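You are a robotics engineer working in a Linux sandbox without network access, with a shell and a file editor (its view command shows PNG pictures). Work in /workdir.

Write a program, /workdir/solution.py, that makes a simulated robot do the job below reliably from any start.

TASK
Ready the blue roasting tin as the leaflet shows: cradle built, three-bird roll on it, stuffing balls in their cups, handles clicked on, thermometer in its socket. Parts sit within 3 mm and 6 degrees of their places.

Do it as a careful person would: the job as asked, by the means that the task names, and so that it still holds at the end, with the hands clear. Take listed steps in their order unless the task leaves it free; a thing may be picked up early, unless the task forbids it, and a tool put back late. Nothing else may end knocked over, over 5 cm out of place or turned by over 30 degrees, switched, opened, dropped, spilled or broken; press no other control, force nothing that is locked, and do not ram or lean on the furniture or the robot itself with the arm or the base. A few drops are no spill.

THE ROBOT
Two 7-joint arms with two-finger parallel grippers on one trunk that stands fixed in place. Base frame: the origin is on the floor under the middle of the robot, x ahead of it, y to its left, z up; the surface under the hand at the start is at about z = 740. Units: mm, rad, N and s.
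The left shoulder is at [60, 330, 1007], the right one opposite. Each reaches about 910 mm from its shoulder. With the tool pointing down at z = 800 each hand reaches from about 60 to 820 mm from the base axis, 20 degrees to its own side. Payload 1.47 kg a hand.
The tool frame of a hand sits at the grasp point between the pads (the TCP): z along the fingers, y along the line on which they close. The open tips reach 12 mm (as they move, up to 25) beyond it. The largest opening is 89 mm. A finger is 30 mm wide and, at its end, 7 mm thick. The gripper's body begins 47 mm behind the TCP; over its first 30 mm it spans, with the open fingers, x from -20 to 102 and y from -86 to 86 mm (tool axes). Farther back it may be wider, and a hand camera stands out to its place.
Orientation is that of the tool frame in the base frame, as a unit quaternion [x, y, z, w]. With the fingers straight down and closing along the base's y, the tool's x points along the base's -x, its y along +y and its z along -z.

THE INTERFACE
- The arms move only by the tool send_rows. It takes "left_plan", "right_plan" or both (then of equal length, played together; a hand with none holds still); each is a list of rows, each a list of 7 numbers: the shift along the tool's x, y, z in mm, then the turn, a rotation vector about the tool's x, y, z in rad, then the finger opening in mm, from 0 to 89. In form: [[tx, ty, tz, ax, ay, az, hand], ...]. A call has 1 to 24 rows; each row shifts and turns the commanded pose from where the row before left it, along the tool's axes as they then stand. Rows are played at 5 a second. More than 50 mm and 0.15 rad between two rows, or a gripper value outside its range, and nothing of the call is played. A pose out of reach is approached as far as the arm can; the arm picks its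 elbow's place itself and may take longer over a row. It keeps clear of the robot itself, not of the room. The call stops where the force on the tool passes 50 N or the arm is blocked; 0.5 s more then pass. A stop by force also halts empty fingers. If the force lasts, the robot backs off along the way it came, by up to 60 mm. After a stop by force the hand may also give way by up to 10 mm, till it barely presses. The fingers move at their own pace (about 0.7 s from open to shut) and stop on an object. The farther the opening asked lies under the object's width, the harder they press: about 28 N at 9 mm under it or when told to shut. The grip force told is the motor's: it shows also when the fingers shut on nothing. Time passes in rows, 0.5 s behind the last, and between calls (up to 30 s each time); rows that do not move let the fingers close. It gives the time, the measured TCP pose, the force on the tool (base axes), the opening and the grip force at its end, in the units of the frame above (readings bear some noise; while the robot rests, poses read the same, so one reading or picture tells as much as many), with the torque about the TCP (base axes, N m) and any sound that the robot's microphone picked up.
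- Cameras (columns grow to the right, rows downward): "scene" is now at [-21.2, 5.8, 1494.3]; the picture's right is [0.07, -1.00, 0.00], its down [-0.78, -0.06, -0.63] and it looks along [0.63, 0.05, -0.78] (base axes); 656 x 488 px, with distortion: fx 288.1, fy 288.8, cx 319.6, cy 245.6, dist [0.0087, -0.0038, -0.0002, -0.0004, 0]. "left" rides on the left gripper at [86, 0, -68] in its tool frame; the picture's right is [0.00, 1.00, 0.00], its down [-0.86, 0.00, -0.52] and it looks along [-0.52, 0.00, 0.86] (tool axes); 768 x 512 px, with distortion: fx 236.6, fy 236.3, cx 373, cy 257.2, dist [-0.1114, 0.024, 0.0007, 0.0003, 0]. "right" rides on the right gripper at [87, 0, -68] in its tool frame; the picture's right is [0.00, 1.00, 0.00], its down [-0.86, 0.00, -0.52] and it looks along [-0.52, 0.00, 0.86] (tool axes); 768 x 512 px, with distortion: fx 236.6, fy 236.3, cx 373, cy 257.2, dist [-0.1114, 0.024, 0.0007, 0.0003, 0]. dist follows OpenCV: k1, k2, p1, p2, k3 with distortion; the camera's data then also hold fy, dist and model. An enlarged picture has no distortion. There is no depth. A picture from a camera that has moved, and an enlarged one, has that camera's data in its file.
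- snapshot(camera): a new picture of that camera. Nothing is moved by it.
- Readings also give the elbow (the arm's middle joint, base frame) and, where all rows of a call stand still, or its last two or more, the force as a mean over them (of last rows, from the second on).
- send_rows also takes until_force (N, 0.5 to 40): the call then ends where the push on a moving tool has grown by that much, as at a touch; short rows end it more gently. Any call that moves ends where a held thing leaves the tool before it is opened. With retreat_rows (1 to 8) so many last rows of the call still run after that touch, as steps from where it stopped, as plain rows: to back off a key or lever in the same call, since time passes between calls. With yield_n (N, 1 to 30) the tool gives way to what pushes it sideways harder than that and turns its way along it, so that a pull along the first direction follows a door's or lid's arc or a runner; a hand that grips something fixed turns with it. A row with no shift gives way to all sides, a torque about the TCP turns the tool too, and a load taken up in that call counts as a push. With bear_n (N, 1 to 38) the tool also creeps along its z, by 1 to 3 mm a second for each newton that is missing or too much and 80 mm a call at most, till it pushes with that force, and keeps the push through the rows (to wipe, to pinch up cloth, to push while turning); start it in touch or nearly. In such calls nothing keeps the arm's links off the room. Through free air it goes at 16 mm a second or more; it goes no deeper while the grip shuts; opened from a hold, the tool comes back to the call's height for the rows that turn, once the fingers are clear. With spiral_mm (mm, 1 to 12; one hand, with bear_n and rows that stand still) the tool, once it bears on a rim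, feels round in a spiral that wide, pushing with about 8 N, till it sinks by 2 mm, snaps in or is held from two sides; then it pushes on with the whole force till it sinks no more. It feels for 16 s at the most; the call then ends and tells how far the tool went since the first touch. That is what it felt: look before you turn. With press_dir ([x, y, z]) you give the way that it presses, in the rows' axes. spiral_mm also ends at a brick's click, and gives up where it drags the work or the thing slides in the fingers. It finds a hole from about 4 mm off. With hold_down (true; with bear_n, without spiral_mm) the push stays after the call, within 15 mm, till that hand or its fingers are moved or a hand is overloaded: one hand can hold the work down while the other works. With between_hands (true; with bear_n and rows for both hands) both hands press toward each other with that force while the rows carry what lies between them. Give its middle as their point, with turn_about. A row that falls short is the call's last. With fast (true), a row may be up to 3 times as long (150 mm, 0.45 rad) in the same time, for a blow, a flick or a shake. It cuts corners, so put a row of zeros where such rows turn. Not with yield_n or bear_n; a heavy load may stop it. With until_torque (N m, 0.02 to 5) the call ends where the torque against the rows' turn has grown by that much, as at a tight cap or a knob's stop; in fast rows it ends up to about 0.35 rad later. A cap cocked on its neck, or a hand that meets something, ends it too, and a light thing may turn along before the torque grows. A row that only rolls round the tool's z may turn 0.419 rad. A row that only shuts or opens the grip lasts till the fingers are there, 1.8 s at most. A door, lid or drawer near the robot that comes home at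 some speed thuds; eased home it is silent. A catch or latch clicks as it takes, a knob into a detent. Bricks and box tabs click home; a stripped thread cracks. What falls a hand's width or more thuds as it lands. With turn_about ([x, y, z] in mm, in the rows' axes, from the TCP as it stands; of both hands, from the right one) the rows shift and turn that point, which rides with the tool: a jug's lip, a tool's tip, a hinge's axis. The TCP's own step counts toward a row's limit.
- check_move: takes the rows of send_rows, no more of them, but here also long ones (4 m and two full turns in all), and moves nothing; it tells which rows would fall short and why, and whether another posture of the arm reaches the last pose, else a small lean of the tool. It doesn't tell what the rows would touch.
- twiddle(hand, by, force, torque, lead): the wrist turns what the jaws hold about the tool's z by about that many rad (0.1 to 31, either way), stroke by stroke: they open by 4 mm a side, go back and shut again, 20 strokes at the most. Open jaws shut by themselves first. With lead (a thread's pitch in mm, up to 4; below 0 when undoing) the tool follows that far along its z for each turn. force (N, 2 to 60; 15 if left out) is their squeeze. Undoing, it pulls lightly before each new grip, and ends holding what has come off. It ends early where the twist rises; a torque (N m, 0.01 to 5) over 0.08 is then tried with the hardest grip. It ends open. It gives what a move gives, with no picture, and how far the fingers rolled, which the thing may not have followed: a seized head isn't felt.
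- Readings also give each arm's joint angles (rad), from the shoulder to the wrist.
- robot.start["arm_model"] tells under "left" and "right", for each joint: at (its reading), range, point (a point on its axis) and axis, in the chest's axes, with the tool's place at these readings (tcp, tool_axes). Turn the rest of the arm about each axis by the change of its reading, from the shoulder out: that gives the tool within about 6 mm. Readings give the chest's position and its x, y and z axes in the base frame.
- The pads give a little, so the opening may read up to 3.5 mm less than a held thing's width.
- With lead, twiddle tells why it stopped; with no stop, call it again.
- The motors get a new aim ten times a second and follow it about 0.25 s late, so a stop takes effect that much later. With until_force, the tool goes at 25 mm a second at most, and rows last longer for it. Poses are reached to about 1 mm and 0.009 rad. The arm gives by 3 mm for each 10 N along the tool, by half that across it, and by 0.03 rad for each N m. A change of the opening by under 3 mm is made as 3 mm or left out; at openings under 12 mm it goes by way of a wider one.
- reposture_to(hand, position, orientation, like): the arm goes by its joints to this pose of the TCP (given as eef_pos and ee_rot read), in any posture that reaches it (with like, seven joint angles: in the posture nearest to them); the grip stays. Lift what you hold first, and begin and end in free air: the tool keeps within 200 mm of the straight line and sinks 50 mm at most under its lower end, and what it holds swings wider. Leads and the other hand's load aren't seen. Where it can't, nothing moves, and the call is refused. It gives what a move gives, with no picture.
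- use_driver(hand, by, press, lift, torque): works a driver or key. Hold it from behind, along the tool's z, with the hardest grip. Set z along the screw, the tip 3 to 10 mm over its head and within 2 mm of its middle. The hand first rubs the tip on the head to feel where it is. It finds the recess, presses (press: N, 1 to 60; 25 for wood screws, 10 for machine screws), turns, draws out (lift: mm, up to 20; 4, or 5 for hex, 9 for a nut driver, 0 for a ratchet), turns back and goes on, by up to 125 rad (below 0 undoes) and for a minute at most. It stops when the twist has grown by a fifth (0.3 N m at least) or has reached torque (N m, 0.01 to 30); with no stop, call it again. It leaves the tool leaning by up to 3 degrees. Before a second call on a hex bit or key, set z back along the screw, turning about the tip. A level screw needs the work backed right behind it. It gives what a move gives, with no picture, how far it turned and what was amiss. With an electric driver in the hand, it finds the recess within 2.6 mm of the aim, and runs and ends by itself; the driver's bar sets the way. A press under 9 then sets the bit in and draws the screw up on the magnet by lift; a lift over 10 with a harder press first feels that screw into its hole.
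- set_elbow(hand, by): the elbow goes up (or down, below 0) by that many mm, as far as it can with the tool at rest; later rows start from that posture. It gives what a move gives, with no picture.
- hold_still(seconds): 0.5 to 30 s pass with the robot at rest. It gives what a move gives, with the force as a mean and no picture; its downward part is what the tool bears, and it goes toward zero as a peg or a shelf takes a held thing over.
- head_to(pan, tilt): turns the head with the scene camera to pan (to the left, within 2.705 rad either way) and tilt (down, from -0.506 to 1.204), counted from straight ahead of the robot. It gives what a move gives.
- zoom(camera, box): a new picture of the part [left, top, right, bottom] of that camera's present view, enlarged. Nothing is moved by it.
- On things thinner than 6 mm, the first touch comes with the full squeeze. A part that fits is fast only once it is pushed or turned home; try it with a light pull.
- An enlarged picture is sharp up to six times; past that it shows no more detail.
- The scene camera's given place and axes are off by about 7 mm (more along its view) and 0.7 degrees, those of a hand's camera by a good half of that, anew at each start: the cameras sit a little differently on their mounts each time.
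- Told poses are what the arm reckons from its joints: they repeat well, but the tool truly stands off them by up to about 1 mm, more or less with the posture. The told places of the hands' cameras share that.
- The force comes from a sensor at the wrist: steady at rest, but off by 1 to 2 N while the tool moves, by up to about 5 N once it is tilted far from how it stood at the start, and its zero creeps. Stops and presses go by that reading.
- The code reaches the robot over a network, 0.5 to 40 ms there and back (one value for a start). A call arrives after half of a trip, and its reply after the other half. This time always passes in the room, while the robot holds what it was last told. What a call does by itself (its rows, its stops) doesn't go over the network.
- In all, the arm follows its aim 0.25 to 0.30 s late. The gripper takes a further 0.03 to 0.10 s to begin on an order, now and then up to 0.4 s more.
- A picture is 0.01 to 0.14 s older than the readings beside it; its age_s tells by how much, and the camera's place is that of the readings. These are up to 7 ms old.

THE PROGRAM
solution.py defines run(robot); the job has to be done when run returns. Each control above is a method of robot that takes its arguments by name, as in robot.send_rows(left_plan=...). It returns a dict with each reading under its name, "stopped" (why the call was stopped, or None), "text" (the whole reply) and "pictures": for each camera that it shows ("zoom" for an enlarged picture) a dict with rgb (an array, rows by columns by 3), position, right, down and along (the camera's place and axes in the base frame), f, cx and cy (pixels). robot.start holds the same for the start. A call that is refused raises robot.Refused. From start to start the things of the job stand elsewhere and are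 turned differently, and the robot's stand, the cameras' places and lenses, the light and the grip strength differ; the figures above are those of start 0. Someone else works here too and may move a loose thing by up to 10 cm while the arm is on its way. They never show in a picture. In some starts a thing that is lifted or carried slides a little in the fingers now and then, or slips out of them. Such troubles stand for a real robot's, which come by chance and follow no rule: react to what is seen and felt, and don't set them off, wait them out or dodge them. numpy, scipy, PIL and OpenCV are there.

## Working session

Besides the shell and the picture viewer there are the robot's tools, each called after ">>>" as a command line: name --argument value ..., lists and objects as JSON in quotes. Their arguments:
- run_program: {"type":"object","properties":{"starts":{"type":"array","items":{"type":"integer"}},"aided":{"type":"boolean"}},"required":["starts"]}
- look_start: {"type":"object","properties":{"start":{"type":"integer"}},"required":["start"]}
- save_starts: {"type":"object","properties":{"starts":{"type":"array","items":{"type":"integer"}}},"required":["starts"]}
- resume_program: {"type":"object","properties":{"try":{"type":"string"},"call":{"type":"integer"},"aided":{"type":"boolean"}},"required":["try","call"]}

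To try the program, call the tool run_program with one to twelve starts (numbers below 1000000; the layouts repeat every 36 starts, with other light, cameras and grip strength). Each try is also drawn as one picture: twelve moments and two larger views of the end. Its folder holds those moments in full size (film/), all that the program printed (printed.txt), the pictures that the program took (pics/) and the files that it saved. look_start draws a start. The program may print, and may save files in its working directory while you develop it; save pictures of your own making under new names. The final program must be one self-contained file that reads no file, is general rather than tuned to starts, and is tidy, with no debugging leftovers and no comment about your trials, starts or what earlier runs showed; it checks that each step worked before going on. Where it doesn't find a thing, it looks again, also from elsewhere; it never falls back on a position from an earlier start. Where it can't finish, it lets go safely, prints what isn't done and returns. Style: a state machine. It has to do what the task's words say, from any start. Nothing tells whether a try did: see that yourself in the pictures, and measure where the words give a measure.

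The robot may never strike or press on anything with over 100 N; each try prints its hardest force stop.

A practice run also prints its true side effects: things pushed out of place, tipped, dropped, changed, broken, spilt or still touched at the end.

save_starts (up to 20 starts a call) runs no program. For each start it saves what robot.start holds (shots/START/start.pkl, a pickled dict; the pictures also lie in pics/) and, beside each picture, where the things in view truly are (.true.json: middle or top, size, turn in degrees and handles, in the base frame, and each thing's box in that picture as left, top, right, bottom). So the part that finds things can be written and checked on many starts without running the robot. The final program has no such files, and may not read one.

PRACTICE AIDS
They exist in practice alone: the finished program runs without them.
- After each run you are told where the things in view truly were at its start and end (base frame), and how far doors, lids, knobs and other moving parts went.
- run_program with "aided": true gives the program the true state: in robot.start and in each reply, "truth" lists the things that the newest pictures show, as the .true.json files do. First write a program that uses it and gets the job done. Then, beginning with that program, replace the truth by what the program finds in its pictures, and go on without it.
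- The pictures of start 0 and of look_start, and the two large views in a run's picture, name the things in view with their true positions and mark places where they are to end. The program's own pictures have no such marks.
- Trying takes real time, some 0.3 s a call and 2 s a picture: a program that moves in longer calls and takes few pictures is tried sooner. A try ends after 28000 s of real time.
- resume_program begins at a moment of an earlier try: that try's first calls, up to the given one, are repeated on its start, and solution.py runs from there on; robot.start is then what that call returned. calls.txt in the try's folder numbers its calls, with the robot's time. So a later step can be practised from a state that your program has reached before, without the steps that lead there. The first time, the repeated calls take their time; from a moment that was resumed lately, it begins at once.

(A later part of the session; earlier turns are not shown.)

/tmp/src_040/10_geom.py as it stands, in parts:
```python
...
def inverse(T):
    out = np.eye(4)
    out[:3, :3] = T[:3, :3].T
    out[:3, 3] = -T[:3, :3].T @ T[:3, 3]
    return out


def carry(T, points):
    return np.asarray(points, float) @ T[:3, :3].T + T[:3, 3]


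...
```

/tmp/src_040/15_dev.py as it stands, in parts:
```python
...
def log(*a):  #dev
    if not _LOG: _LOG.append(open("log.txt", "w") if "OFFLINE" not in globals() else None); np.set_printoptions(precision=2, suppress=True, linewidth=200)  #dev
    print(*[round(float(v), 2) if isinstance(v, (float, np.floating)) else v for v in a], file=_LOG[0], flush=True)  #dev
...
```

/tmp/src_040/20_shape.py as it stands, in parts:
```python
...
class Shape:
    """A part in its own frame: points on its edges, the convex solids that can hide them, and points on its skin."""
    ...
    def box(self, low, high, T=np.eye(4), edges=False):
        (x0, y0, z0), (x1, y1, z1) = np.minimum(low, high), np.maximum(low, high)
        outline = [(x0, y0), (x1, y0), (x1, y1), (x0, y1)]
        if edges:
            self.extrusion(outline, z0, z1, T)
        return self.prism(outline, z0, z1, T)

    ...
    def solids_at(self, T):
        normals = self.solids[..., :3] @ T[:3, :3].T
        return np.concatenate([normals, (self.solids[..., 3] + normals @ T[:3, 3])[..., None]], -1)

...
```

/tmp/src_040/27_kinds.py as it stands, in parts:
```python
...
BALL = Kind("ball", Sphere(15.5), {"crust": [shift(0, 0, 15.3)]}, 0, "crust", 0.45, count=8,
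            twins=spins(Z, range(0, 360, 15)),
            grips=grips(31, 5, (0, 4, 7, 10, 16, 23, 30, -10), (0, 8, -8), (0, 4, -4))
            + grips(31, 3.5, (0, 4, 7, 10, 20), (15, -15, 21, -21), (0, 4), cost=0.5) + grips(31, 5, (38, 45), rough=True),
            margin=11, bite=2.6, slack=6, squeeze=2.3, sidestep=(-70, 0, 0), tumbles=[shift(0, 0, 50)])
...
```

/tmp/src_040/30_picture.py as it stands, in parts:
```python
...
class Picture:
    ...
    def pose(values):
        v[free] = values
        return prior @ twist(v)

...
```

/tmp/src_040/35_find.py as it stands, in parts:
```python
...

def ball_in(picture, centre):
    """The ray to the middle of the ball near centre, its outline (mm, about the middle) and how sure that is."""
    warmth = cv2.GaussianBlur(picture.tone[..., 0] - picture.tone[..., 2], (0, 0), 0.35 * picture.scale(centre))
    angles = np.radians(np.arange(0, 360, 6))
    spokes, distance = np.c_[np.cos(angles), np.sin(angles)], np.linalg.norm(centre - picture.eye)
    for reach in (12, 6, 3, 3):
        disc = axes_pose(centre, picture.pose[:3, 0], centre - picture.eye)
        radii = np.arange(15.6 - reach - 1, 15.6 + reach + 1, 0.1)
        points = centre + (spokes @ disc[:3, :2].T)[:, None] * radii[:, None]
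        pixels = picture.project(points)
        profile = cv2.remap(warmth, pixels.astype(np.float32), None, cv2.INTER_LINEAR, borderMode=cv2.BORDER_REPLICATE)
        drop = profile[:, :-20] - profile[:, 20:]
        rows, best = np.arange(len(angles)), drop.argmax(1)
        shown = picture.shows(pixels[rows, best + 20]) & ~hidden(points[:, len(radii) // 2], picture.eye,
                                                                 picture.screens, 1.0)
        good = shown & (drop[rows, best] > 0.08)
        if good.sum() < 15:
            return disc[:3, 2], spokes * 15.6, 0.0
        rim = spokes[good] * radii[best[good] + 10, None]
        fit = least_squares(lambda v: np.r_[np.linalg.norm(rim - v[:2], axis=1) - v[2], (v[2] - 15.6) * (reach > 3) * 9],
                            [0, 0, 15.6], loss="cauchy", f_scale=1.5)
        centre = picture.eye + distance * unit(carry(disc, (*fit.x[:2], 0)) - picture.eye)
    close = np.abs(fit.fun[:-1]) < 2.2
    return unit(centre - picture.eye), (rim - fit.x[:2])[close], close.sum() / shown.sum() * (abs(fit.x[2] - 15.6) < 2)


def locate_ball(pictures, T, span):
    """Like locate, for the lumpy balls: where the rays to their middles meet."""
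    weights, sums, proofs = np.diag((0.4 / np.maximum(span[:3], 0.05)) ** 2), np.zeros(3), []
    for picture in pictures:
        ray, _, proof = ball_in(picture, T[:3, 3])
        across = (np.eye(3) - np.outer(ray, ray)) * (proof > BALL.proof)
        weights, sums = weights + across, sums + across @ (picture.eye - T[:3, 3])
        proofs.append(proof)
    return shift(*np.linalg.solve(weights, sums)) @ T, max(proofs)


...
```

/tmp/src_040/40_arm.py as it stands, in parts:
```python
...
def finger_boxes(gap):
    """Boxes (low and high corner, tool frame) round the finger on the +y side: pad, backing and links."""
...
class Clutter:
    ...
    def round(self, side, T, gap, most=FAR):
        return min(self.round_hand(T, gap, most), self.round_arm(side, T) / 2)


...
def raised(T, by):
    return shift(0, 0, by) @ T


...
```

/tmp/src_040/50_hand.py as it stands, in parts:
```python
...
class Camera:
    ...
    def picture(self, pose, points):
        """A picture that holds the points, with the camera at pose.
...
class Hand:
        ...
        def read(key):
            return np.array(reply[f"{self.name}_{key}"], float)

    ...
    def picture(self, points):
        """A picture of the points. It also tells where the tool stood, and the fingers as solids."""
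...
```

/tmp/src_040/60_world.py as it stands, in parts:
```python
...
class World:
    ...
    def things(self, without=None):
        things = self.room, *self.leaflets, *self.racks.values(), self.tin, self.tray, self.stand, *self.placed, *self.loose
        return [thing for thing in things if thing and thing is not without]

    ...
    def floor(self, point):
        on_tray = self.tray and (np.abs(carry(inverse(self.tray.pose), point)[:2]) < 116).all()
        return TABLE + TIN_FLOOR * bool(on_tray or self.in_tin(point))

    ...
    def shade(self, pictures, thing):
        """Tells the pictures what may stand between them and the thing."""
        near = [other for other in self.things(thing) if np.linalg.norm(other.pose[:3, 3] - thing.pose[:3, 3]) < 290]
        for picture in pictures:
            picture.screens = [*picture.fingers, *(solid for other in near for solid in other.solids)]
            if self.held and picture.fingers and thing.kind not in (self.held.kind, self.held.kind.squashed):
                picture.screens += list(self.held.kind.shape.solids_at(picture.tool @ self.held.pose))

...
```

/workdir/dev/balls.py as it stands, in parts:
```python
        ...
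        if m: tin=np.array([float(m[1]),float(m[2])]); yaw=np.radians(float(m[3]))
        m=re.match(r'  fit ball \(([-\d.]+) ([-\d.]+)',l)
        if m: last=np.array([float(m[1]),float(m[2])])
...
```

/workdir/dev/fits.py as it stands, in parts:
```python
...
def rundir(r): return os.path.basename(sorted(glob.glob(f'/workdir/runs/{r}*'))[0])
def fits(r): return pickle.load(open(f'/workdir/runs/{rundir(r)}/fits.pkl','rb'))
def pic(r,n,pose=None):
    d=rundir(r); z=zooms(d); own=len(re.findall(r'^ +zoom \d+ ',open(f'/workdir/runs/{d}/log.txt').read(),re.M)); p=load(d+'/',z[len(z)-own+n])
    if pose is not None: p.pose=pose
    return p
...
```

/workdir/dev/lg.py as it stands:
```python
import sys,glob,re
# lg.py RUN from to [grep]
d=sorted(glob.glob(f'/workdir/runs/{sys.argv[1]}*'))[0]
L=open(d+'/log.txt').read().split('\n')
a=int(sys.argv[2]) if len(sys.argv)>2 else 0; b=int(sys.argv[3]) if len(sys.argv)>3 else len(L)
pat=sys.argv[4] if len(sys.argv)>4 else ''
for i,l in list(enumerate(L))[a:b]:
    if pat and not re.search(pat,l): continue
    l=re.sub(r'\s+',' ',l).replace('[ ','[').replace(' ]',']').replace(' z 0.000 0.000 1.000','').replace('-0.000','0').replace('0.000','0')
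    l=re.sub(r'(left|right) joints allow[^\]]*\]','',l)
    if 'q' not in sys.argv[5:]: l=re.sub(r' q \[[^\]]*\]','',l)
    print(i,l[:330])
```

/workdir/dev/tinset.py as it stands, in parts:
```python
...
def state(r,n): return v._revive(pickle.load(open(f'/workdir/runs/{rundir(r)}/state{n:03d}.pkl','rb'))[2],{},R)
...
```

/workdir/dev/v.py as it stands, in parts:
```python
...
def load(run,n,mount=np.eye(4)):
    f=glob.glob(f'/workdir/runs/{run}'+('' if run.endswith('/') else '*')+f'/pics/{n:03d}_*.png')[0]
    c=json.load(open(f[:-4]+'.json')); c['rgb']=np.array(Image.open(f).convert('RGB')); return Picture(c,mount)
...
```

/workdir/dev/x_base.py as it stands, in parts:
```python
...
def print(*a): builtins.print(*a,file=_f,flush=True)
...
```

```bash
cd /workdir; sed -n 1,75p src/30_picture.py
```

```text
# ---------------------------------------------------------------- pictures and model fitting

def camera_pose(data):
    T = shift(*data["position"])
    u, _, v = np.linalg.svd(np.array([data["right"], data["down"], data["along"]]).T)
    T[:3, :3] = u @ v
    return T


class Picture:
    """An enlarged, undistorted picture. screens are solids (base frame) that may stand in the way."""

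    def __init__(self, data, mount=np.eye(4)):
        self.rgb = np.ascontiguousarray(data["rgb"])
        self.told = camera_pose(data)
        self.pose = self.told @ mount
        self.f, self.centre = data["f"], np.array([data["cx"], data["cy"]])
        self.screens = self.fingers = []
        self.size = np.array(self.rgb.shape[1::-1])
        self.tone = cv2.GaussianBlur(np.log(self.rgb.astype(np.float32) + 25), (0, 0), 0.9)
        self.fields = {}

    @property
    def eye(self):
        return self.pose[:3, 3]

    def project(self, points, pose=None):
        local = carry(inverse(self.pose if pose is None else pose), points)
        return self.f * local[..., :2] / np.maximum(local[..., 2:], 1.0) + self.centre

    def rays(self, pixels):
        pixels = (np.asarray(pixels, float) - self.centre) / self.f
        return unit(np.concatenate([pixels, np.ones_like(pixels[..., :1])], -1)) @ self.pose[:3, :3].T

    def at_height(self, pixels, z):
        rays = self.rays(pixels)
        return self.eye + rays * (z - self.eye[2]) / np.minimum(rays[..., 2:], -0.02)

    def scale(self, point):
        """Pixels per mm at a point."""
        return self.f / max((point - self.eye) @ self.pose[:3, 2], 10.0)

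    def shows(self, pixels, border=4):
        return ((pixels >= border) & (pixels < self.size - border)).all(-1)

    def field(self, blur):
        """Edge direction as a doubled-angle complex number: 1 long on a clear edge, 0 on a plain surface."""
        blur = round(blur * 2) / 2
        if blur not in self.fields:
            if blur:
                field = cv2.GaussianBlur(self.field(0).view(np.float32).reshape(*self.size[::-1], 2), (0, 0), blur)
            else:
                gx, gy = (cv2.Sobel(self.tone, -1, *d, scale=0.125) for d in ((1, 0), (0, 1)))
                xx, yy, xy = (cv2.GaussianBlur((a * b).sum(2), (0, 0), 0.7) for a, b in ((gx, gx), (gy, gy), (gx, gy)))
                floor = 8 * np.median((xx + yy)[::4, ::4]) + 2e-4
                field = np.dstack([xx - yy, 2 * xy]) / (xx + yy + floor)[..., None]
            self.fields[blur] = np.ascontiguousarray(field, np.float32).view(np.complex64)[..., 0]
        return self.fields[blur]

    def outline(self, shape, T, most=None, framed=True, screened=True):
        """The shape's edges that this picture shows: points (shape frame), pixels and normals."""
        eye = carry(inverse(T), self.eye)
        points, tangents = shape.edges(eye)
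        pixels = self.project(carry(T, points))
        keep = (self.shows(pixels) | (not framed)) & (np.abs((unit(points - eye) * tangents).sum(1)) < 0.95)
        keep[keep] = ~hidden(points[keep], eye, shape.solids)
        keep[keep] = ~hidden(carry(T, points[keep]), self.eye, self.screens * screened, 1.0)
        index = np.flatnonzero(keep)
        if most and len(index) > most:
            index = index[np.linspace(0, len(index) - 1, most).astype(int)]
        along = unit(self.project(carry(T, points[index] + 0.2 * tangents[index])) - pixels[index])
        return points[index], pixels[index], along[:, ::-1] * [-1, 1]

    def without(self, things):
        """A copy that lacks the edges which these things account for."""
```

```bash
cd /workdir; cat dev/tinset.py | head -30; cat dev/v.py | head -50
```

```text
import sys; sys.path.insert(0,'/workdir/dev')
from fits import *
class R: start={}
def state(r,n): return v._revive(pickle.load(open(f'/workdir/runs/{rundir(r)}/state{n:03d}.pkl','rb'))[2],{},R)
def tinset(r,truth):
    L=open(f'/workdir/runs/{rundir(r)}/log.txt').read().split('\n'); F=[f for f in fits(r) if f[0]=='tin']; k=-1; out=[]; cp=None; st=''
    for l in L:
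        if l.startswith('== '): st=l[3:]
        if l.startswith('checkpoint'): cp=int(l.split()[1])
        m=re.match(r' +([lr]) t .* gap ([\d.]+)',l)
        if m: side,gap=m.group(1),float(m.group(2))
        if l.startswith('  fit tin'):
            k+=1
            if st not in('CARRY','CHECK'): continue
            job=state(r,cp+(st=='CHECK')); h=[h for h in job.hands if h.name[0]==side][0]
            p=pic(r,F[k][1][0],F[k][2][0]); p.tool=p.told@inverse(h.camera_on_tool)
            fingers=Shape(mesh=100.0)
            for (low,high),s in itertools.product(finger_boxes(gap),(1,-1)): fingers.box(low*[1,s,1],high*[1,s,1])
            p.fingers=list(fingers.solids_at(p.tool)); job.world.move_tin(truth)
            job.world.shade([p],job.world.tin,job.held if st=='CARRY' else None); p.number=F[k][1][0]; p.fields={}
            out.append((r,side,st,len(job.world.placed),p.number,p.pose,p.screens,[(t.kind.name,t.pose) for t in job.world.placed]))
    return out
if __name__=='__main__':
    T=flat(665,60,740,-90)
    S=tinset('011',T)+tinset('015',T); pickle.dump(S,open('/workdir/dev/tinset.pkl','wb')); print(len(S))
import sys,glob,json,pickle,time
OFFLINE=1
sys.path.insert(0,'/workdir/dev')
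for _f in sorted(glob.glob('/workdir/src/[0-8]*.py')): exec(compile(open(_f).read(),_f,'exec'))
from PIL import Image
np.set_printoptions(precision=2,suppress=True,linewidth=170)
def load(run,n,mount=np.eye(4)):
    f=glob.glob(f'/workdir/runs/{run}'+('' if run.endswith('/') else '*')+f'/pics/{n:03d}_*.png')[0]
    c=json.load(open(f[:-4]+'.json')); c['rgb']=np.array(Image.open(f).convert('RGB')); return Picture(c,mount)
def draw(p,items,s=1,gamma=1.0):
    im=cv2.resize(p.rgb,None,fx=s,fy=s,interpolation=cv2.INTER_CUBIC)
    if gamma!=1: im=(255*(im/255.)**gamma).astype(np.uint8)
    cols=[(255,255,0),(0,255,0),(255,0,255),(0,255,255)]
    for k,(sh,T) in enumerate(items):
        _,px,n=p.outline(sh,T)
        for (u,v),(a,b) in zip((px+0.5)*s-0.5,n):
            cv2.line(im,(int((u-1.2*b)*16),int((v+1.2*a)*16)),(int((u+1.2*b)*16),int((v-1.2*a)*16)),cols[k%4],1,cv2.LINE_AA,4)
    return im
def sheet(ims,cols=2,out='/workdir/m1.png',w=None):
    if w: ims=[cv2.resize(i,(w,w*2//3),interpolation=cv2.INTER_AREA) for i in ims]
    ims=list(ims)
    while len(ims)%cols: ims.append(ims[0]*0)
    Image.fromarray(np.vstack([np.hstack(ims[k:k+cols]) for k in range(0,len(ims),cols)])).save(out)
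def tri(obs):
    A=np.zeros((3,3));b=np.zeros(3); L=[(p.eye,p.rays(uv)) for p,uv in obs]
    for o,d in L:
        M=np.eye(3)-np.outer(d,d);A+=M;b+=M@o
    p=np.linalg.solve(A,b)
    return p,np.array([np.linalg.norm(np.cross(p-o,d)) for o,d in L])
def top(p,c,half,z,s=3):
    xs=np.arange(-half[0],half[0],1/s); ys=np.arange(half[1],-half[1],-1/s)
    G=np.stack([*np.meshgrid(xs,ys),np.full((len(ys),len(xs)),z)],-1)
    im=cv2.remap(p.rgb,p.project(carry(c,G)).astype(np.float32),None,cv2.INTER_CUBIC)
    for x in range(-int(half[0]//10)*10,int(half[0]),10):
        for y in range(-int(half[1]//10)*10,int(half[1]),10):
            cv2.circle(im,(int(round((x+half[0])*s)),int(round((half[1]-y)*s))),1 if (x%50 or y%50) else 3,(255,255,0),-1)
    return im
def zooms(d): return sorted(int(f.split('/')[-1][:3]) for f in glob.glob(f'/workdir/runs/{d}/pics/*_zoom.png'))
def overhead(k,run='008'):
    d=f'{run}_start{k}'
    return from_above([load(d+'/',n) for n in zooms(d)[:6]],(150,-560),(1000,700))
S8=[0,1,3,4,5,6,7,8,9,10]
```

```bash
cd /workdir; cat > dev/balltest.py <<'EOF'
import sys; sys.path.insert(0,'/workdir/dev')
from tinset import *
import inspect
from collections import defaultdict
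def make(variant):
    src=open('/workdir/src/35_find.py').read(); src=src[src.index('def ball_in'):src.index('def locate_ball')]
    for a,b in variant: assert a in src,a; src=src.replace(a,b)
    g=dict(v.__dict__); exec(src,g); return g['ball_in']
W="picture.tone[..., 0] - picture.tone[..., 2]"
V={'base':[],
 'clip.3':[(W,f"np.minimum({W}, 0.3)")],
 'clip.15':[(W,f"np.minimum({W}, 0.15)")],
 'fixr':[("(reach > 3) * 9","9")],
 'clip.3 fixr':[(W,f"np.minimum({W}, 0.3)"),("(reach > 3) * 9","9")],
 'log5':[(W,"np.log((picture.rgb[..., 0] + np.float32(6)) / (picture.rgb[..., 2] + np.float32(6)))")],
 'log5 clip.5':[(W,"np.minimum(np.log((picture.rgb[..., 0] + np.float32(6)) / (picture.rgb[..., 2] + np.float32(6))), 0.5)")],
}
V={k:make(x) for k,x in V.items()}
res=defaultdict(list)
for r in sys.argv[1:]:
    L=open(f'/workdir/runs/{rundir(r)}/log.txt').read().split('\n'); F=[f for f in fits(r)]; cache={}
    F=[f for f in F if f[0]=='ball' ]; st=''; zoomgap={}; k=-1
    for i,l in enumerate(L):
        if l.startswith('== '): st=l[3:]
        if l.startswith('checkpoint'): cp=int(l.split()[1])
        m=re.match(r' +([lr]) t .* gap ([\d.]+)',l)
        if m: side,gap=m.group(1),float(m.group(2))
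        if l.startswith('  fit ball') and st in('AIM','CHECK','INSPECT') and not L[i-1].startswith('  fit ball'):
            xyz=np.array([float(x) for x in re.match(r'  fit ball \((\S+) (\S+) (\S+)',l).groups()]); nz=[int(x.split()[1]) for x in L[:i] if x.startswith('    zoom')][-1]
            f=[f for f in F if f[1][-1]==nz and np.linalg.norm(f[3][:3,3]-xyz)<0.2][0]
            job=state(r,cp+(st!='AIM')); h=[h for h in job.hands if h.name[0]==side][0]; ps=[]
            for n,P in zip(f[1],f[2]):
                p=pic(r,n,P); p.tool=p.told@inverse(h.camera_on_tool); fingers=Shape(mesh=100.0)
                for (low,high),s in itertools.product(finger_boxes(gap),(1,-1)): fingers.box(low*[1,s,1],high*[1,s,1])
                p.fingers=list(fingers.solids_at(p.tool)); ps.append(p)
            w=job.world; thing=min((t for t in w.things() if t.kind is BALL),key=lambda t:np.linalg.norm(t.pose[:3,3]-xyz)); w.shade(ps,thing)
            T0=thing.pose.copy(); T0[2,3]=w.floor(xyz)+15.3
            for name,fn in V.items():
                v.ball_in=fn
                T,pr=v.locate_ball(ps,T0,np.array([6,6,6.] if st=='AIM' else [6,6,1.]))
                q=carry(inverse(w.tin.pose),T[:3,3])
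                res[name].append((r,st,(int(round(q[0]/33)),int(np.sign(q[1]))),T[2,3]-T0[2,3],q,pr))
pickle.dump(res,open('/tmp/balltest.pkl','wb'))
for name,R_ in res.items():
    z=np.array([x[3] for x in R_ if x[1]=='AIM']); last={}; d=[]
    for r,st,key,_,q,pr in R_:
        if st=='CHECK': last[r,key]=q
        if st=='INSPECT' and (r,key) in last: d.append((q-last[r,key])[:2]*[1,key[1]])
    d=np.array(d); pr=np.array([x[5] for x in R_])
    print(f'{name:14s} AIM z {z.mean():.2f} sd {z.std():.2f} | I-C mean {d.mean(0)} rms {np.sqrt((d**2).mean(0))} max {np.abs(d).max(0)} | proof min {pr.min():.2f} mean {pr.mean():.2f}')
EOF
time python3 dev/balltest.py 040_start0 040_start11 040_start12 040_start2 040_start5 040_start7 040_start16
```

```text
base           AIM z 1.24 sd 1.31 | I-C mean [-0.14  0.06] rms [0.56 2.57] max [ 2.68 21.12] | proof min 0.00 mean 0.92
clip.3         AIM z 1.16 sd 1.28 | I-C mean [-0.12  0.1 ] rms [0.54 2.56] max [ 2.65 21.02] | proof min 0.00 mean 0.92
clip.15        AIM z 0.57 sd 1.14 | I-C mean [-0.12  0.24] rms [0.5  2.24] max [ 2.76 19.15] | proof min 0.00 mean 0.81
fixr           AIM z 1.28 sd 1.29 | I-C mean [-0.15  0.06] rms [0.57 2.57] max [ 2.69 21.17] | proof min 0.00 mean 0.93
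clip.3 fixr    AIM z 1.23 sd 1.30 | I-C mean [-0.14  0.11] rms [0.57 2.57] max [ 2.65 21.08] | proof min 0.00 mean 0.93
log5           AIM z 1.75 sd 4.15 | I-C mean [-0.33 -0.13] rms [1.43 2.88] max [ 9.58 21.38] | proof min 0.00 mean 0.93
log5 clip.5    AIM z 1.69 sd 4.14 | I-C mean [-0.33 -0.11] rms [1.43 2.86] max [ 9.58 21.23] | proof min 0.00 mean 0.93
real	1m4.177s
user	1m3.752s
sys	0m0.312s
```

```bash
cd /workdir; cat > dev/balltest2.py <<'EOF'
import pickle,numpy as np
np.set_printoptions(precision=2,suppress=True)
res=pickle.load(open('/tmp/balltest.pkl','rb'))
for name,R_ in res.items():
    z=np.array([x[3] for x in R_ if x[1]=='AIM' and x[5]>.45]); last={}; d=[]; off={'CHECK':[], 'INSPECT':[]}
    for r,st,key,_,q,pr in R_:
        if pr<.45: continue
        if st!='AIM' and abs(abs(q[1])-85.7)<6: off[st].append(abs(q[1])-85.7)
        if st=='CHECK': last[r,key]=q
        if st=='INSPECT' and (r,key) in last: d.append((q-last[r,key])[:2]*[1,key[1]])
    d=np.array(d); d=d[np.abs(d).max(1)<5]; pr=np.array([x[5] for x in R_])
    print(f'{name:14s} AIM z {np.median(z):.2f} sd {z.std():.2f} | I-C mean {d.mean(0)} rms {np.sqrt((d**2).mean(0))} max {np.abs(d).max(0)} | low proofs {(pr<.45).sum()}/{len(pr)} | outward C {np.mean(off["CHECK"]):.2f} sd {np.std(off["CHECK"]):.2f} I {np.mean(off["INSPECT"]):.2f} sd {np.std(off["INSPECT"]):.2f}')
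for x in res['base']:
    if x[5]<.45: print(x)
EOF
python3 dev/balltest2.py | cut -c1-220
```

```text
base           AIM z 1.34 sd 1.32 | I-C mean [-0.12  0.54] rms [0.48 1.06] max [1.42 2.44] | low proofs 18/216 | outward C 0.40 sd 1.14 I 0.75 sd 1.04
clip.3         AIM z 1.28 sd 1.29 | I-C mean [-0.1   0.58] rms [0.46 1.07] max [1.28 2.73] | low proofs 18/216 | outward C 0.36 sd 1.17 I 0.71 sd 1.08
clip.15        AIM z 1.00 sd 1.28 | I-C mean [-0.11  0.49] rms [0.43 0.99] max [1.15 2.99] | low proofs 40/216 | outward C 0.28 sd 0.99 I 0.71 sd 1.10
fixr           AIM z 1.35 sd 1.29 | I-C mean [-0.13  0.55] rms [0.5  1.05] max [1.83 2.44] | low proofs 18/216 | outward C 0.40 sd 1.14 I 0.75 sd 1.03
clip.3 fixr    AIM z 1.27 sd 1.30 | I-C mean [-0.12  0.6 ] rms [0.5  1.08] max [1.98 2.69] | low proofs 18/216 | outward C 0.35 sd 1.17 I 0.73 sd 1.08
log5           AIM z 1.36 sd 4.20 | I-C mean [-0.09  0.54] rms [0.5  1.02] max [1.24 2.59] | low proofs 14/216 | outward C 0.50 sd 1.16 I 0.83 sd 1.02
log5 clip.5    AIM z 1.32 sd 4.20 | I-C mean [-0.1   0.55] rms [0.49 1.01] max [1.23 2.51] | low proofs 14/216 | outward C 0.45 sd 1.15 I 0.80 sd 1.04
('040_start0', 'AIM', (4, -1), np.float64(0.0), array([ 130.77, -195.72,   15.3 ]), np.float64(0.38333333333333336))
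('040_start0', 'CHECK', (1, 1), np.float64(0.0), array([33. , 85.7, 19.3]), np.float64(0.4))
('040_start0', 'AIM', (7, -1), np.float64(0.0), array([229.1, -44.2,  19.3]), np.float64(0.0))
('040_start0', 'CHECK', (3, 1), np.float64(0.0), array([99. , 85.7, 19.3]), 0.0)
('040_start0', 'AIM', (8, -1), np.float64(0.0), array([ 250.37, -211.59,   15.3 ]), np.float64(0.36666666666666664))
('040_start0', 'INSPECT', (-3, -1), np.float64(0.0), array([-99. , -85.7,  19.3]), 0.0)
('040_start0', 'INSPECT', (-1, -1), np.float64(0.0), array([-33. , -85.7,  19.3]), 0.0)
('040_start0', 'INSPECT', (-1, 1), np.float64(0.0), array([-33. ,  85.7,  19.3]), 0.0)
('040_start0', 'INSPECT', (1, 1), np.float64(0.0), array([33. , 85.7, 19.3]), np.float64(0.37777777777777777))
('040_start0', 'INSPECT', (3, -1), np.float64(0.0), array([ 99. , -85.7,  19.3]), 0.0)
('040_start0', 'INSPECT', (3, 1), np.float64(0.0), array([99. , 85.7, 19.3]), np.float64(0.4090909090909091))
('040_start0', 'INSPECT', (-3, -1), np.float64(0.0), array([-99. , -85.7,  19.3]), 0.0)
('040_start0', 'INSPECT', (-1, -1), np.float64(0.0), array([-33. , -85.7,  19.3]), 0.0)
('040_start0', 'INSPECT', (-1, 1), np.float64(0.0), array([-33. ,  85.7,  19.3]), 0.0)
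('040_start0', 'INSPECT', (1, -1), np.float64(0.0), array([ 33. , -85.7,  19.3]), 0.0)
('040_start0', 'INSPECT', (1, 1), np.float64(0.0), array([33. , 85.7, 19.3]), 0.0)
('040_start0', 'INSPECT', (3, -1), np.float64(0.0), array([ 99. , -85.7,  19.3]), 0.0)
('040_start0', 'INSPECT', (3, 1), np.float64(0.0), array([99. , 85.7, 19.3]), 0.0)
```

```bash
cd /workdir; python3 - <<'EOF'
s=open('dev/balltest.py').read()
a=s.index("V={'base'"); b=s.index("V={k:make")
s=s[:a]+"V={'base':[], 'up0.7':[], 'up1.3':[], 'up2':[], 'tight1.3':[]}\n"+s[b:]
s=s.replace("T,pr=v.locate_ball(ps,T0,np.array([6,6,6.] if st=='AIM' else [6,6,1.]))","up=float(re.sub('[a-z]','',name) or 0); T,pr=v.locate_ball(ps,raised(T0,up),np.array([6,6,6.] if st=='AIM' else [6,6,0.3 if 'tight' in name else 1.])); T=raised(T,-up)")
open('dev/balltest.py','w').write(s)
EOF
python3 dev/balltest.py 040_start11 040_start12 040_start2 040_start5 040_start7 040_start16 040_start17 040_start9 >/dev/null; python3 dev/balltest2.py | cut -c1-220
```

```text
base           AIM z 1.35 sd 1.20 | I-C mean [-0.03  0.43] rms [0.47 0.96] max [1.42 2.44] | low proofs 0/243 | outward C 0.25 sd 0.93 I 0.64 sd 1.01
up0.7          AIM z 0.73 sd 1.21 | I-C mean [-0.04  0.16] rms [0.51 0.88] max [1.33 2.28] | low proofs 0/243 | outward C 0.36 sd 0.86 I 0.53 sd 0.93
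up1.3          AIM z 0.12 sd 1.21 | I-C mean [-0.06 -0.09] rms [0.61 0.9 ] max [1.47 2.2 ] | low proofs 0/243 | outward C 0.45 sd 0.84 I 0.41 sd 0.88
up2            AIM z -0.49 sd 1.18 | I-C mean [-0.08 -0.36] rms [0.74 1.03] max [1.82 2.62] | low proofs 0/243 | outward C 0.55 sd 0.88 I 0.28 sd 0.84
tight1.3       AIM z 0.12 sd 1.21 | I-C mean [-0.08 -0.1 ] rms [0.63 0.88] max [1.51 2.16] | low proofs 0/243 | outward C 0.47 sd 0.84 I 0.39 sd 0.88
```

```bash
cd /workdir; python3 dev/lg.py 040_start12 1605 1790 '' | grep -v -E 'checkpoint|^[0-9]+ play' | cut -c1-210 | head -110
```

```text
1605  zoom 163 [260, 12, 702, 307]
1607  l t 951.8 [534.39 11.12 922.45] e [-0.63 0.32 0.33 0.21 0.12 0.04] F [-0.8 -0.1 0.4] M [0.01 -0.11 0.] gap 28.0 0.1 
1608  zoom 164 [187, 0, 702, 343]
1609  fit tin (564.9 61.5 740.3 yaw -90.0 z 0.001 -0.001 1.000) moved [-0.75 0.03 0.26 -0.05 0.07 0.19] proof 0.78
1610  fit handle (565.7 -34.8 826.7 yaw -0.6) moved [0.99 -0.88 0. 0. 0. -0.49] proof 0.76
1611  fit handle (564.2 -34.4 828.5 yaw -0.7 z 0.009 -0.002 1.000) moved [-0.54 -0.46 1.82 0.08 0.53 -0.65] proof 0.76
1612 placed handle [0.99 -0.88 0. 0. 0. -0.49]
1613 == CHOOSE
1615 move left handle (350.7 494.2 764.8 yaw 13.6 z -0.163 0.675 -0.719) -> (385.2 442.2 764.8 yaw 13.6 z -0.163 0.675 -0.719) False
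1616 == AIM
1618  l t 957.3 [495.92 106.32 890.15] e [-0.81 -0.38 0.02 0.27 -0.04 0.14] F [-0.7 0.6 0.3] M [-0.09 -0.11 -0.04] gap 0.0 22.7 
1620  l t 960.1 [451.7 212.86 852.83] e [0.42 0.07 0.26 0.04 -0. -0.06] F [-1. 1.6 0.4] M [-0.25 -0.16 -0.08] gap 0.0 22.8 
1622  l t 962.8 [408.29 320.07 816.34] e [0.16 0.24 0.04 0.13 -0.12 0.24] F [-1.5 2.2 0.6] M [-0.33 -0.22 -0.12] gap 0.0 23.0 
1624  l t 965.4 [369.32 415.75 783.76] e [-0.33 -0.13 0.32 0. -0.03 0.12] F [-1.8 2.6 0.3] M [-0.32 -0.24 -0.13] gap 0.0 22.7 
1625  zoom 165 [89, 51, 581, 378]
1627  l t 967.2 [361.31 446.95 814.96] e [-0.77 0.03 0.25 -0.11 0.11 0.19] F [-1.8 2.8 0.4] M [-0.35 -0.24 -0.13] gap 0.0 22.8 
1628  zoom 166 [178, 49, 671, 378]
1629  fit handle (380.2 477.4 748.5 yaw 13.3 z -0.002 0.008 1.000) moved [-0.28 -2.15 0.99 -0.5 -0.02 -0.32] proof 0.86
1630  fit handle (380.2 477.3 748.5 yaw 13.3 z -0.007 0.029 1.000) moved [-0.28 -2.19 1. -1.69 -0.01 -0.32] proof 0.87
1631 == DRAG
1633  l t 971.4 [370.56 447.76 817.27] e [-0.21 0.15 0.03 0.17 -0.07 0.05] F [-2. 3. 0.3] M [-0.36 -0.26 -0.14] gap 0.0 22.9 
1635  l t 974.0 [379.02 448.28 819.97] e [-0.36 0.52 -0.54 -0.2 -0.01 -0.21] F [-1.9 2.8 0.2] M [-0.33 -0.24 -0.14] gap 0.0 22.8 
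1637  l t 976.5 [388.56 448.95 821.71] e [0.1 -0.28 -0.49 -0.09 -0.14 -0.03] F [-1.9 2.8 0.3] M [-0.34 -0.23 -0.14] gap 0.0 22.6 
1639  l t 978.3 [382.16 474.55 795.01] e [-0.11 0.24 -0.95 -0.11 -0.1 -0.11] F [-1.8 2.6 0.3] M [-0.32 -0.23 -0.12] gap 0.0 22.7 
1640  zoom 167 [184, 113, 553, 358]
1641  fit handle (379.4 478.6 748.5 yaw 12.9 z -0.002 0.008 1.000) moved [-0.48 1.35 0. 0. -0. -0.42] proof 0.79
1643  l t 981.2 [377.76 492.35 775.21] e [0.48 0.12 -5.97 -0.11 -0.1 -0.11] F [-1.9 2.3 0.] M [-0.35 -0.22 -0.11] gap 0.0 22.6 stopped in row 11 (left hand): the force on the tool changed by as much as was aske
1645  l t 983.2 [388.46 449.85 821.51] e [-0.4 -0.12 0.28 -0.09 -0.14 -0.03] F [-1.8 3. 0.2] M [-0.36 -0.23 -0.12] gap 0.0 22.2 
1646 SETBACK the fingers met something on their way down
1647 == RECOVER
1650  l t 985.5 [388.86 450.15 861.61] e [-0.81 -0.41 0.35 -0.11 -0.1 -0.11] F [-1.9 2.9 0.] M [-0.33 -0.24 -0.13] gap 0.0 22.8 
1651 == SURVEY
1653  l t 987.9 [428.51 374.84 932.74] e [0.12 -0.76 0.32 0.13 0.09 -0.07] F [-1.2 2.2 0.2] M [-0.31 -0.17 -0.06] gap 0.0 22.6 
1655  l t 990.5 [474.9 287.67 1016.02] e [0.68 -0.83 0.53 0.04 -0.01 0.07] F [-0.4 1.2 -0.1] M [-0.18 -0.09 -0.01] gap 0.0 22.6 
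1657  l t 993.0 [520.49 199.78 1099.82] e [0.49 0.22 0.18 0.11 -0.23 0.34] F [0.1 0.1 -0.3] M [-0.02 0. 0.] gap 0.0 22.7 
1658  l t 994.7 [230.19 359.98 1200.42] e [-289.81 -159.98 -100.42 -0.11 0.11 -0.] F [0.1 0.1 0.] M [-0.04 0.01 0.] gap 0.0 22.7 
1659  zoom 168 [363, 238, 553, 380]
1660  zoom 169 [219, 227, 399, 361]
1661  zoom 170 [91, 214, 270, 347]
1662  zoom 171 [374, 162, 500, 256]
1663  zoom 172 [264, 155, 384, 245]
1664  zoom 173 [156, 142, 290, 241]
1665 leaflet (785.9 97.3 740.0 yaw -0.9) 0.88
1666  in view tin (564.9 61.0 740.0 yaw -90.1) 0.83
1667  in view handle (380.2 477.4 748.5 yaw 13.3 z -0.002 0.008 1.000) 0.78
1668  in view thermometer (694.0 6.3 761.0 yaw -104.9 z -0.175 -0.946 0.271) 0.72
1669 == CHOOSE
1671 move left handle (377.1 496.7 771.2 yaw -115.5 z -0.160 0.676 -0.719) -> (367.4 414.8 771.2 yaw -115.5 z -0.160 0.676 -0.719) False
1672 == AIM
1673  l t 998.7 [519.79 199.38 1099.52] e [289.79 160.62 100.48 0.11 -0.34 0.11] F [0.1 0. -0.4] M [-0.02 0. 0.] gap 0.0 22.0 
1675  l t 1001.2 [462.4 285.27 1012.72] e [0.16 -0.07 -0.37 0.08 -0.03 0.12] F [-0.2 1.2 0.1] M [-0.18 -0.04 -0.01] gap 0.0 22.7 
1677  l t 1003.6 [404.29 370.94 925.14] e [-0.34 0.04 -0.24 0.11 0.13 -0.18] F [-1. 2. 0.2] M [-0.28 -0.16 -0.05] gap 0.0 22.3 
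1679  l t 1005.9 [347.26 456.35 837.01] e [-0.26 -0.62 0.11 0.24 0.08 0.05] F [-1.7 2.6 0.4] M [-0.32 -0.23 -0.13] gap 0.0 22.5 
1680  zoom 174 [122, 87, 473, 321]
1682  l t 1007.7 [388.26 449.25 821.41] e [0.16 -0.06 -0.02 -0.03 0.02 0.06] F [-1.9 2.8 0.2] M [-0.34 -0.24 -0.13] gap 0.0 22.7 
1683  zoom 175 [189, 89, 542, 325]
1684  fit handle (379.9 477.2 748.9 yaw 13.7 z 0.006 -0.001 1.000) moved [-0.31 -0.09 0.37 0.66 0.32 0.38] proof 0.83
1685  fit handle (379.9 477.2 748.9 yaw 13.7 z 0.009 -0.012 1.000) moved [-0.3 -0.06 0.37 1.32 0.36 0.38] proof 0.83
1686 == DRAG
1688  l t 1011.3 [382.66 475.15 794.31] e [-0.48 -0.61 -0.07 0. 0.06 -0.01] F [-1.8 2.6 0.3] M [-0.33 -0.23 -0.12] gap 0.0 23.2 
1689  zoom 176 [187, 113, 556, 359]
1690  fit handle (380.0 477.6 748.9 yaw 14.1 z 0.006 -0.001 1.000) moved [0.2 0.36 0. -0. -0. 0.4] proof 0.81
1692  l t 1014.2 [377.96 492.55 775.51] e [-0.17 -0.26 -6.03 0. 0.06 -0.01] F [-1.7 2.3 0.5] M [-0.35 -0.21 -0.12] gap 0.0 22.4 stopped in row 11 (left hand): the force on the tool changed by as much as was ask
1694  l t 1016.2 [388.66 449.45 821.81] e [-0.46 -0.34 -0.19 0.04 0.08 0.05] F [-1.7 2.9 0.3] M [-0.35 -0.21 -0.11] gap 0.0 22.7 
1695 SETBACK the fingers met something on their way down
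1696 == RECOVER
1699  l t 1018.5 [388.56 449.65 861.31] e [-0.27 -0.39 0.32 0. 0.06 -0.01] F [-1.6 2.8 0.2] M [-0.33 -0.21 -0.11] gap 0.0 22.7 
1700 == SURVEY
1702  l t 1020.9 [428.41 374.43 933.54] e [-0.02 -0.66 -0.53 0.19 -0.18 -0.17] F [-1.2 2.2 0.1] M [-0.3 -0.18 -0.05] gap 0.0 22.9 
1704  l t 1023.5 [474.7 287.57 1016.52] e [0.49 -0.76 0.04 0.03 -0.17 0.1] F [-0.4 1.2 0.] M [-0.18 -0.08 -0.01] gap 0.0 23.0 
1706  l t 1026.0 [520.59 199.98 1100.02] e [0.59 0.02 -0.02 -0.11 0.23 0.11] F [0.1 0.2 -0.2] M [-0.04 0.01 0.01] gap 0.0 22.4 
1707  l t 1027.7 [229.79 360.18 1200.32] e [-290.21 -160.18 -100.32 -0.11 0.23 0.11] F [0.2 0.1 -0.1] M [-0.01 0.02 0.01] gap 0.0 22.8 
1708  zoom 177 [363, 238, 553, 380]
1709  zoom 178 [219, 227, 399, 361]
1710  zoom 179 [91, 214, 270, 347]
1711  zoom 180 [374, 162, 500, 256]
1712  zoom 181 [264, 155, 384, 245]
1713  zoom 182 [156, 142, 290, 241]
1714 leaflet (785.8 97.3 740.0 yaw -0.9) 0.88
1715  in view tin (564.9 61.0 740.0 yaw -90.1) 0.83
1716  in view handle (379.9 477.2 748.9 yaw 13.7 z 0.006 -0.001 1.000) 0.79
1717  in view thermometer (694.0 6.3 761.0 yaw -104.9 z -0.175 -0.946 0.271) 0.72
1718 == CHOOSE
1720 move left handle (376.7 496.5 771.2 yaw -115.1 z -0.164 0.675 -0.719) -> (367.6 414.5 771.2 yaw -115.1 z -0.164 0.675 -0.719) False
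1721 == AIM
1722  l t 1031.8 [520.49 199.58 1099.72] e [290.49 160.42 100.28 0.11 -0.11 0.23] F [0.1 0. -0.3] M [-0.03 -0.01 0.01] gap 0.0 23.3 
1724  l t 1034.2 [462.5 285.17 1013.12] e [0.19 -0.24 -0.76 -0.24 0. -0.09] F [-0.3 1.2 0.1] M [-0.19 -0.05 0.01] gap 0.0 23.3 
1726  l t 1036.6 [404.4 370.94 924.54] e [-0.19 -0.19 0.38 -0.19 0.17 -0.18] F [-0.9 2.1 0.1] M [-0.29 -0.14 -0.03] gap 0.0 23.0 
1728  l t 1038.9 [346.26 455.45 837.51] e [0.11 0.27 -0.47 -0.08 -0. 0.01] F [-1.6 2.7 0.4] M [-0.34 -0.2 -0.11] gap 0.0 22.8 
1729  zoom 183 [122, 89, 470, 321]
1731  l t 1040.7 [388.46 448.95 821.51] e [0.15 -0.33 -0.28 -0.08 -0. 0.01] F [-1.7 2.8 0.5] M [-0.36 -0.21 -0.11] gap 0.0 22.9 
1732  zoom 184 [191, 90, 542, 324]
1733  fit handle (379.6 476.6 749.2 yaw 13.9 z 0.010 -0.005 1.000) moved [-0.39 -0.49 0.35 0.24 0.17 0.28] proof 0.82
1734  fit handle (379.6 476.7 749.2 yaw 14.0 z 0.011 -0.008 1.000) moved [-0.39 -0.49 0.36 0.43 0.2 0.3] proof 0.82
1735 == DRAG
1737  l t 1044.6 [386.76 449.11 821.7] e [-0.4 0.01 0.14 0. 0.1 0.22] F [-1.6 2.8 0.4] M [-0.35 -0.2 -0.1] gap 0.0 22.8 
1739  l t 1046.9 [384.98 448.42 821.83] e [-0.53 -0.1 0.06 -0.15 0.08 -0.07] F [-1.6 2.9 0.2] M [-0.34 -0.19 -0.1] gap 0.0 22.8 
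1741  l t 1048.7 [379.18 473.82 793.93] e [0.27 -0.21 0.22 -0.13 0.11 0.02] F [-1.4 2.7 0.3] M [-0.34 -0.18 -0.09] gap 0.0 22.8 
1742  zoom 185 [188, 116, 558, 362]
1743  fit handle (379.7 475.1 749.2 yaw 14.5 z 0.010 -0.005 1.000) moved [-0.33 -1.51 0. -0. 0. 0.6] proof 0.74
1745  l t 1051.9 [374.58 493.92 771.63] e [1.03 -0.21 -1.42 -0.13 0.11 0.02] F [-1.6 2.2 0.2] M [-0.35 -0.2 -0.1] gap 0.0 22.1 stopped in row 11 (left hand): the force on the tool changed by as much as was aske
1747  l t 1055.9 [363.78 413.12 771.83] e [-0.41 0.97 0.36 -0.06 0.04 -0.1] F [-1.8 3.7 0.9] M [-0.32 -0.18 -0.08] gap 0.0 22.5 
1749  l t 1057.8 [376.38 365.92 822.03] e [0.25 0.36 0.31 -0.13 0.11 0.02] F [-1.8 2.9 0.2] M [-0.35 -0.22 -0.11] gap 0.0 23.0 
1750 == SURVEY
1752  l t 1060.2 [447.82 282.25 960.88] e [-0.06 0.96 0.12 0.06 -0.1 0.13] F [-0.5 1.8 0.] M [-0.26 -0.08 -0.01] gap 0.0 23.1 
1754  l t 1062.6 [519.29 199.68 1099.32] e [-0.71 0.32 0.68 0.23 -0.23 0.23] F [0.2 0.3 -0.3] M [-0.04 0.03 0.01] gap 0.0 23.0 
1755  l t 1064.3 [229.59 359.48 1200.12] e [-290.39 -159.49 -100.14 -0.11 0.23 0.11] F [0.3 0.1 -0.2] M [-0.02 0.05 0.] gap 0.0 21.6 
1756  zoom 186 [363, 238, 553, 380]
1757  zoom 187 [219, 227, 399, 361]
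1758  zoom 188 [91, 214, 270, 347]
```

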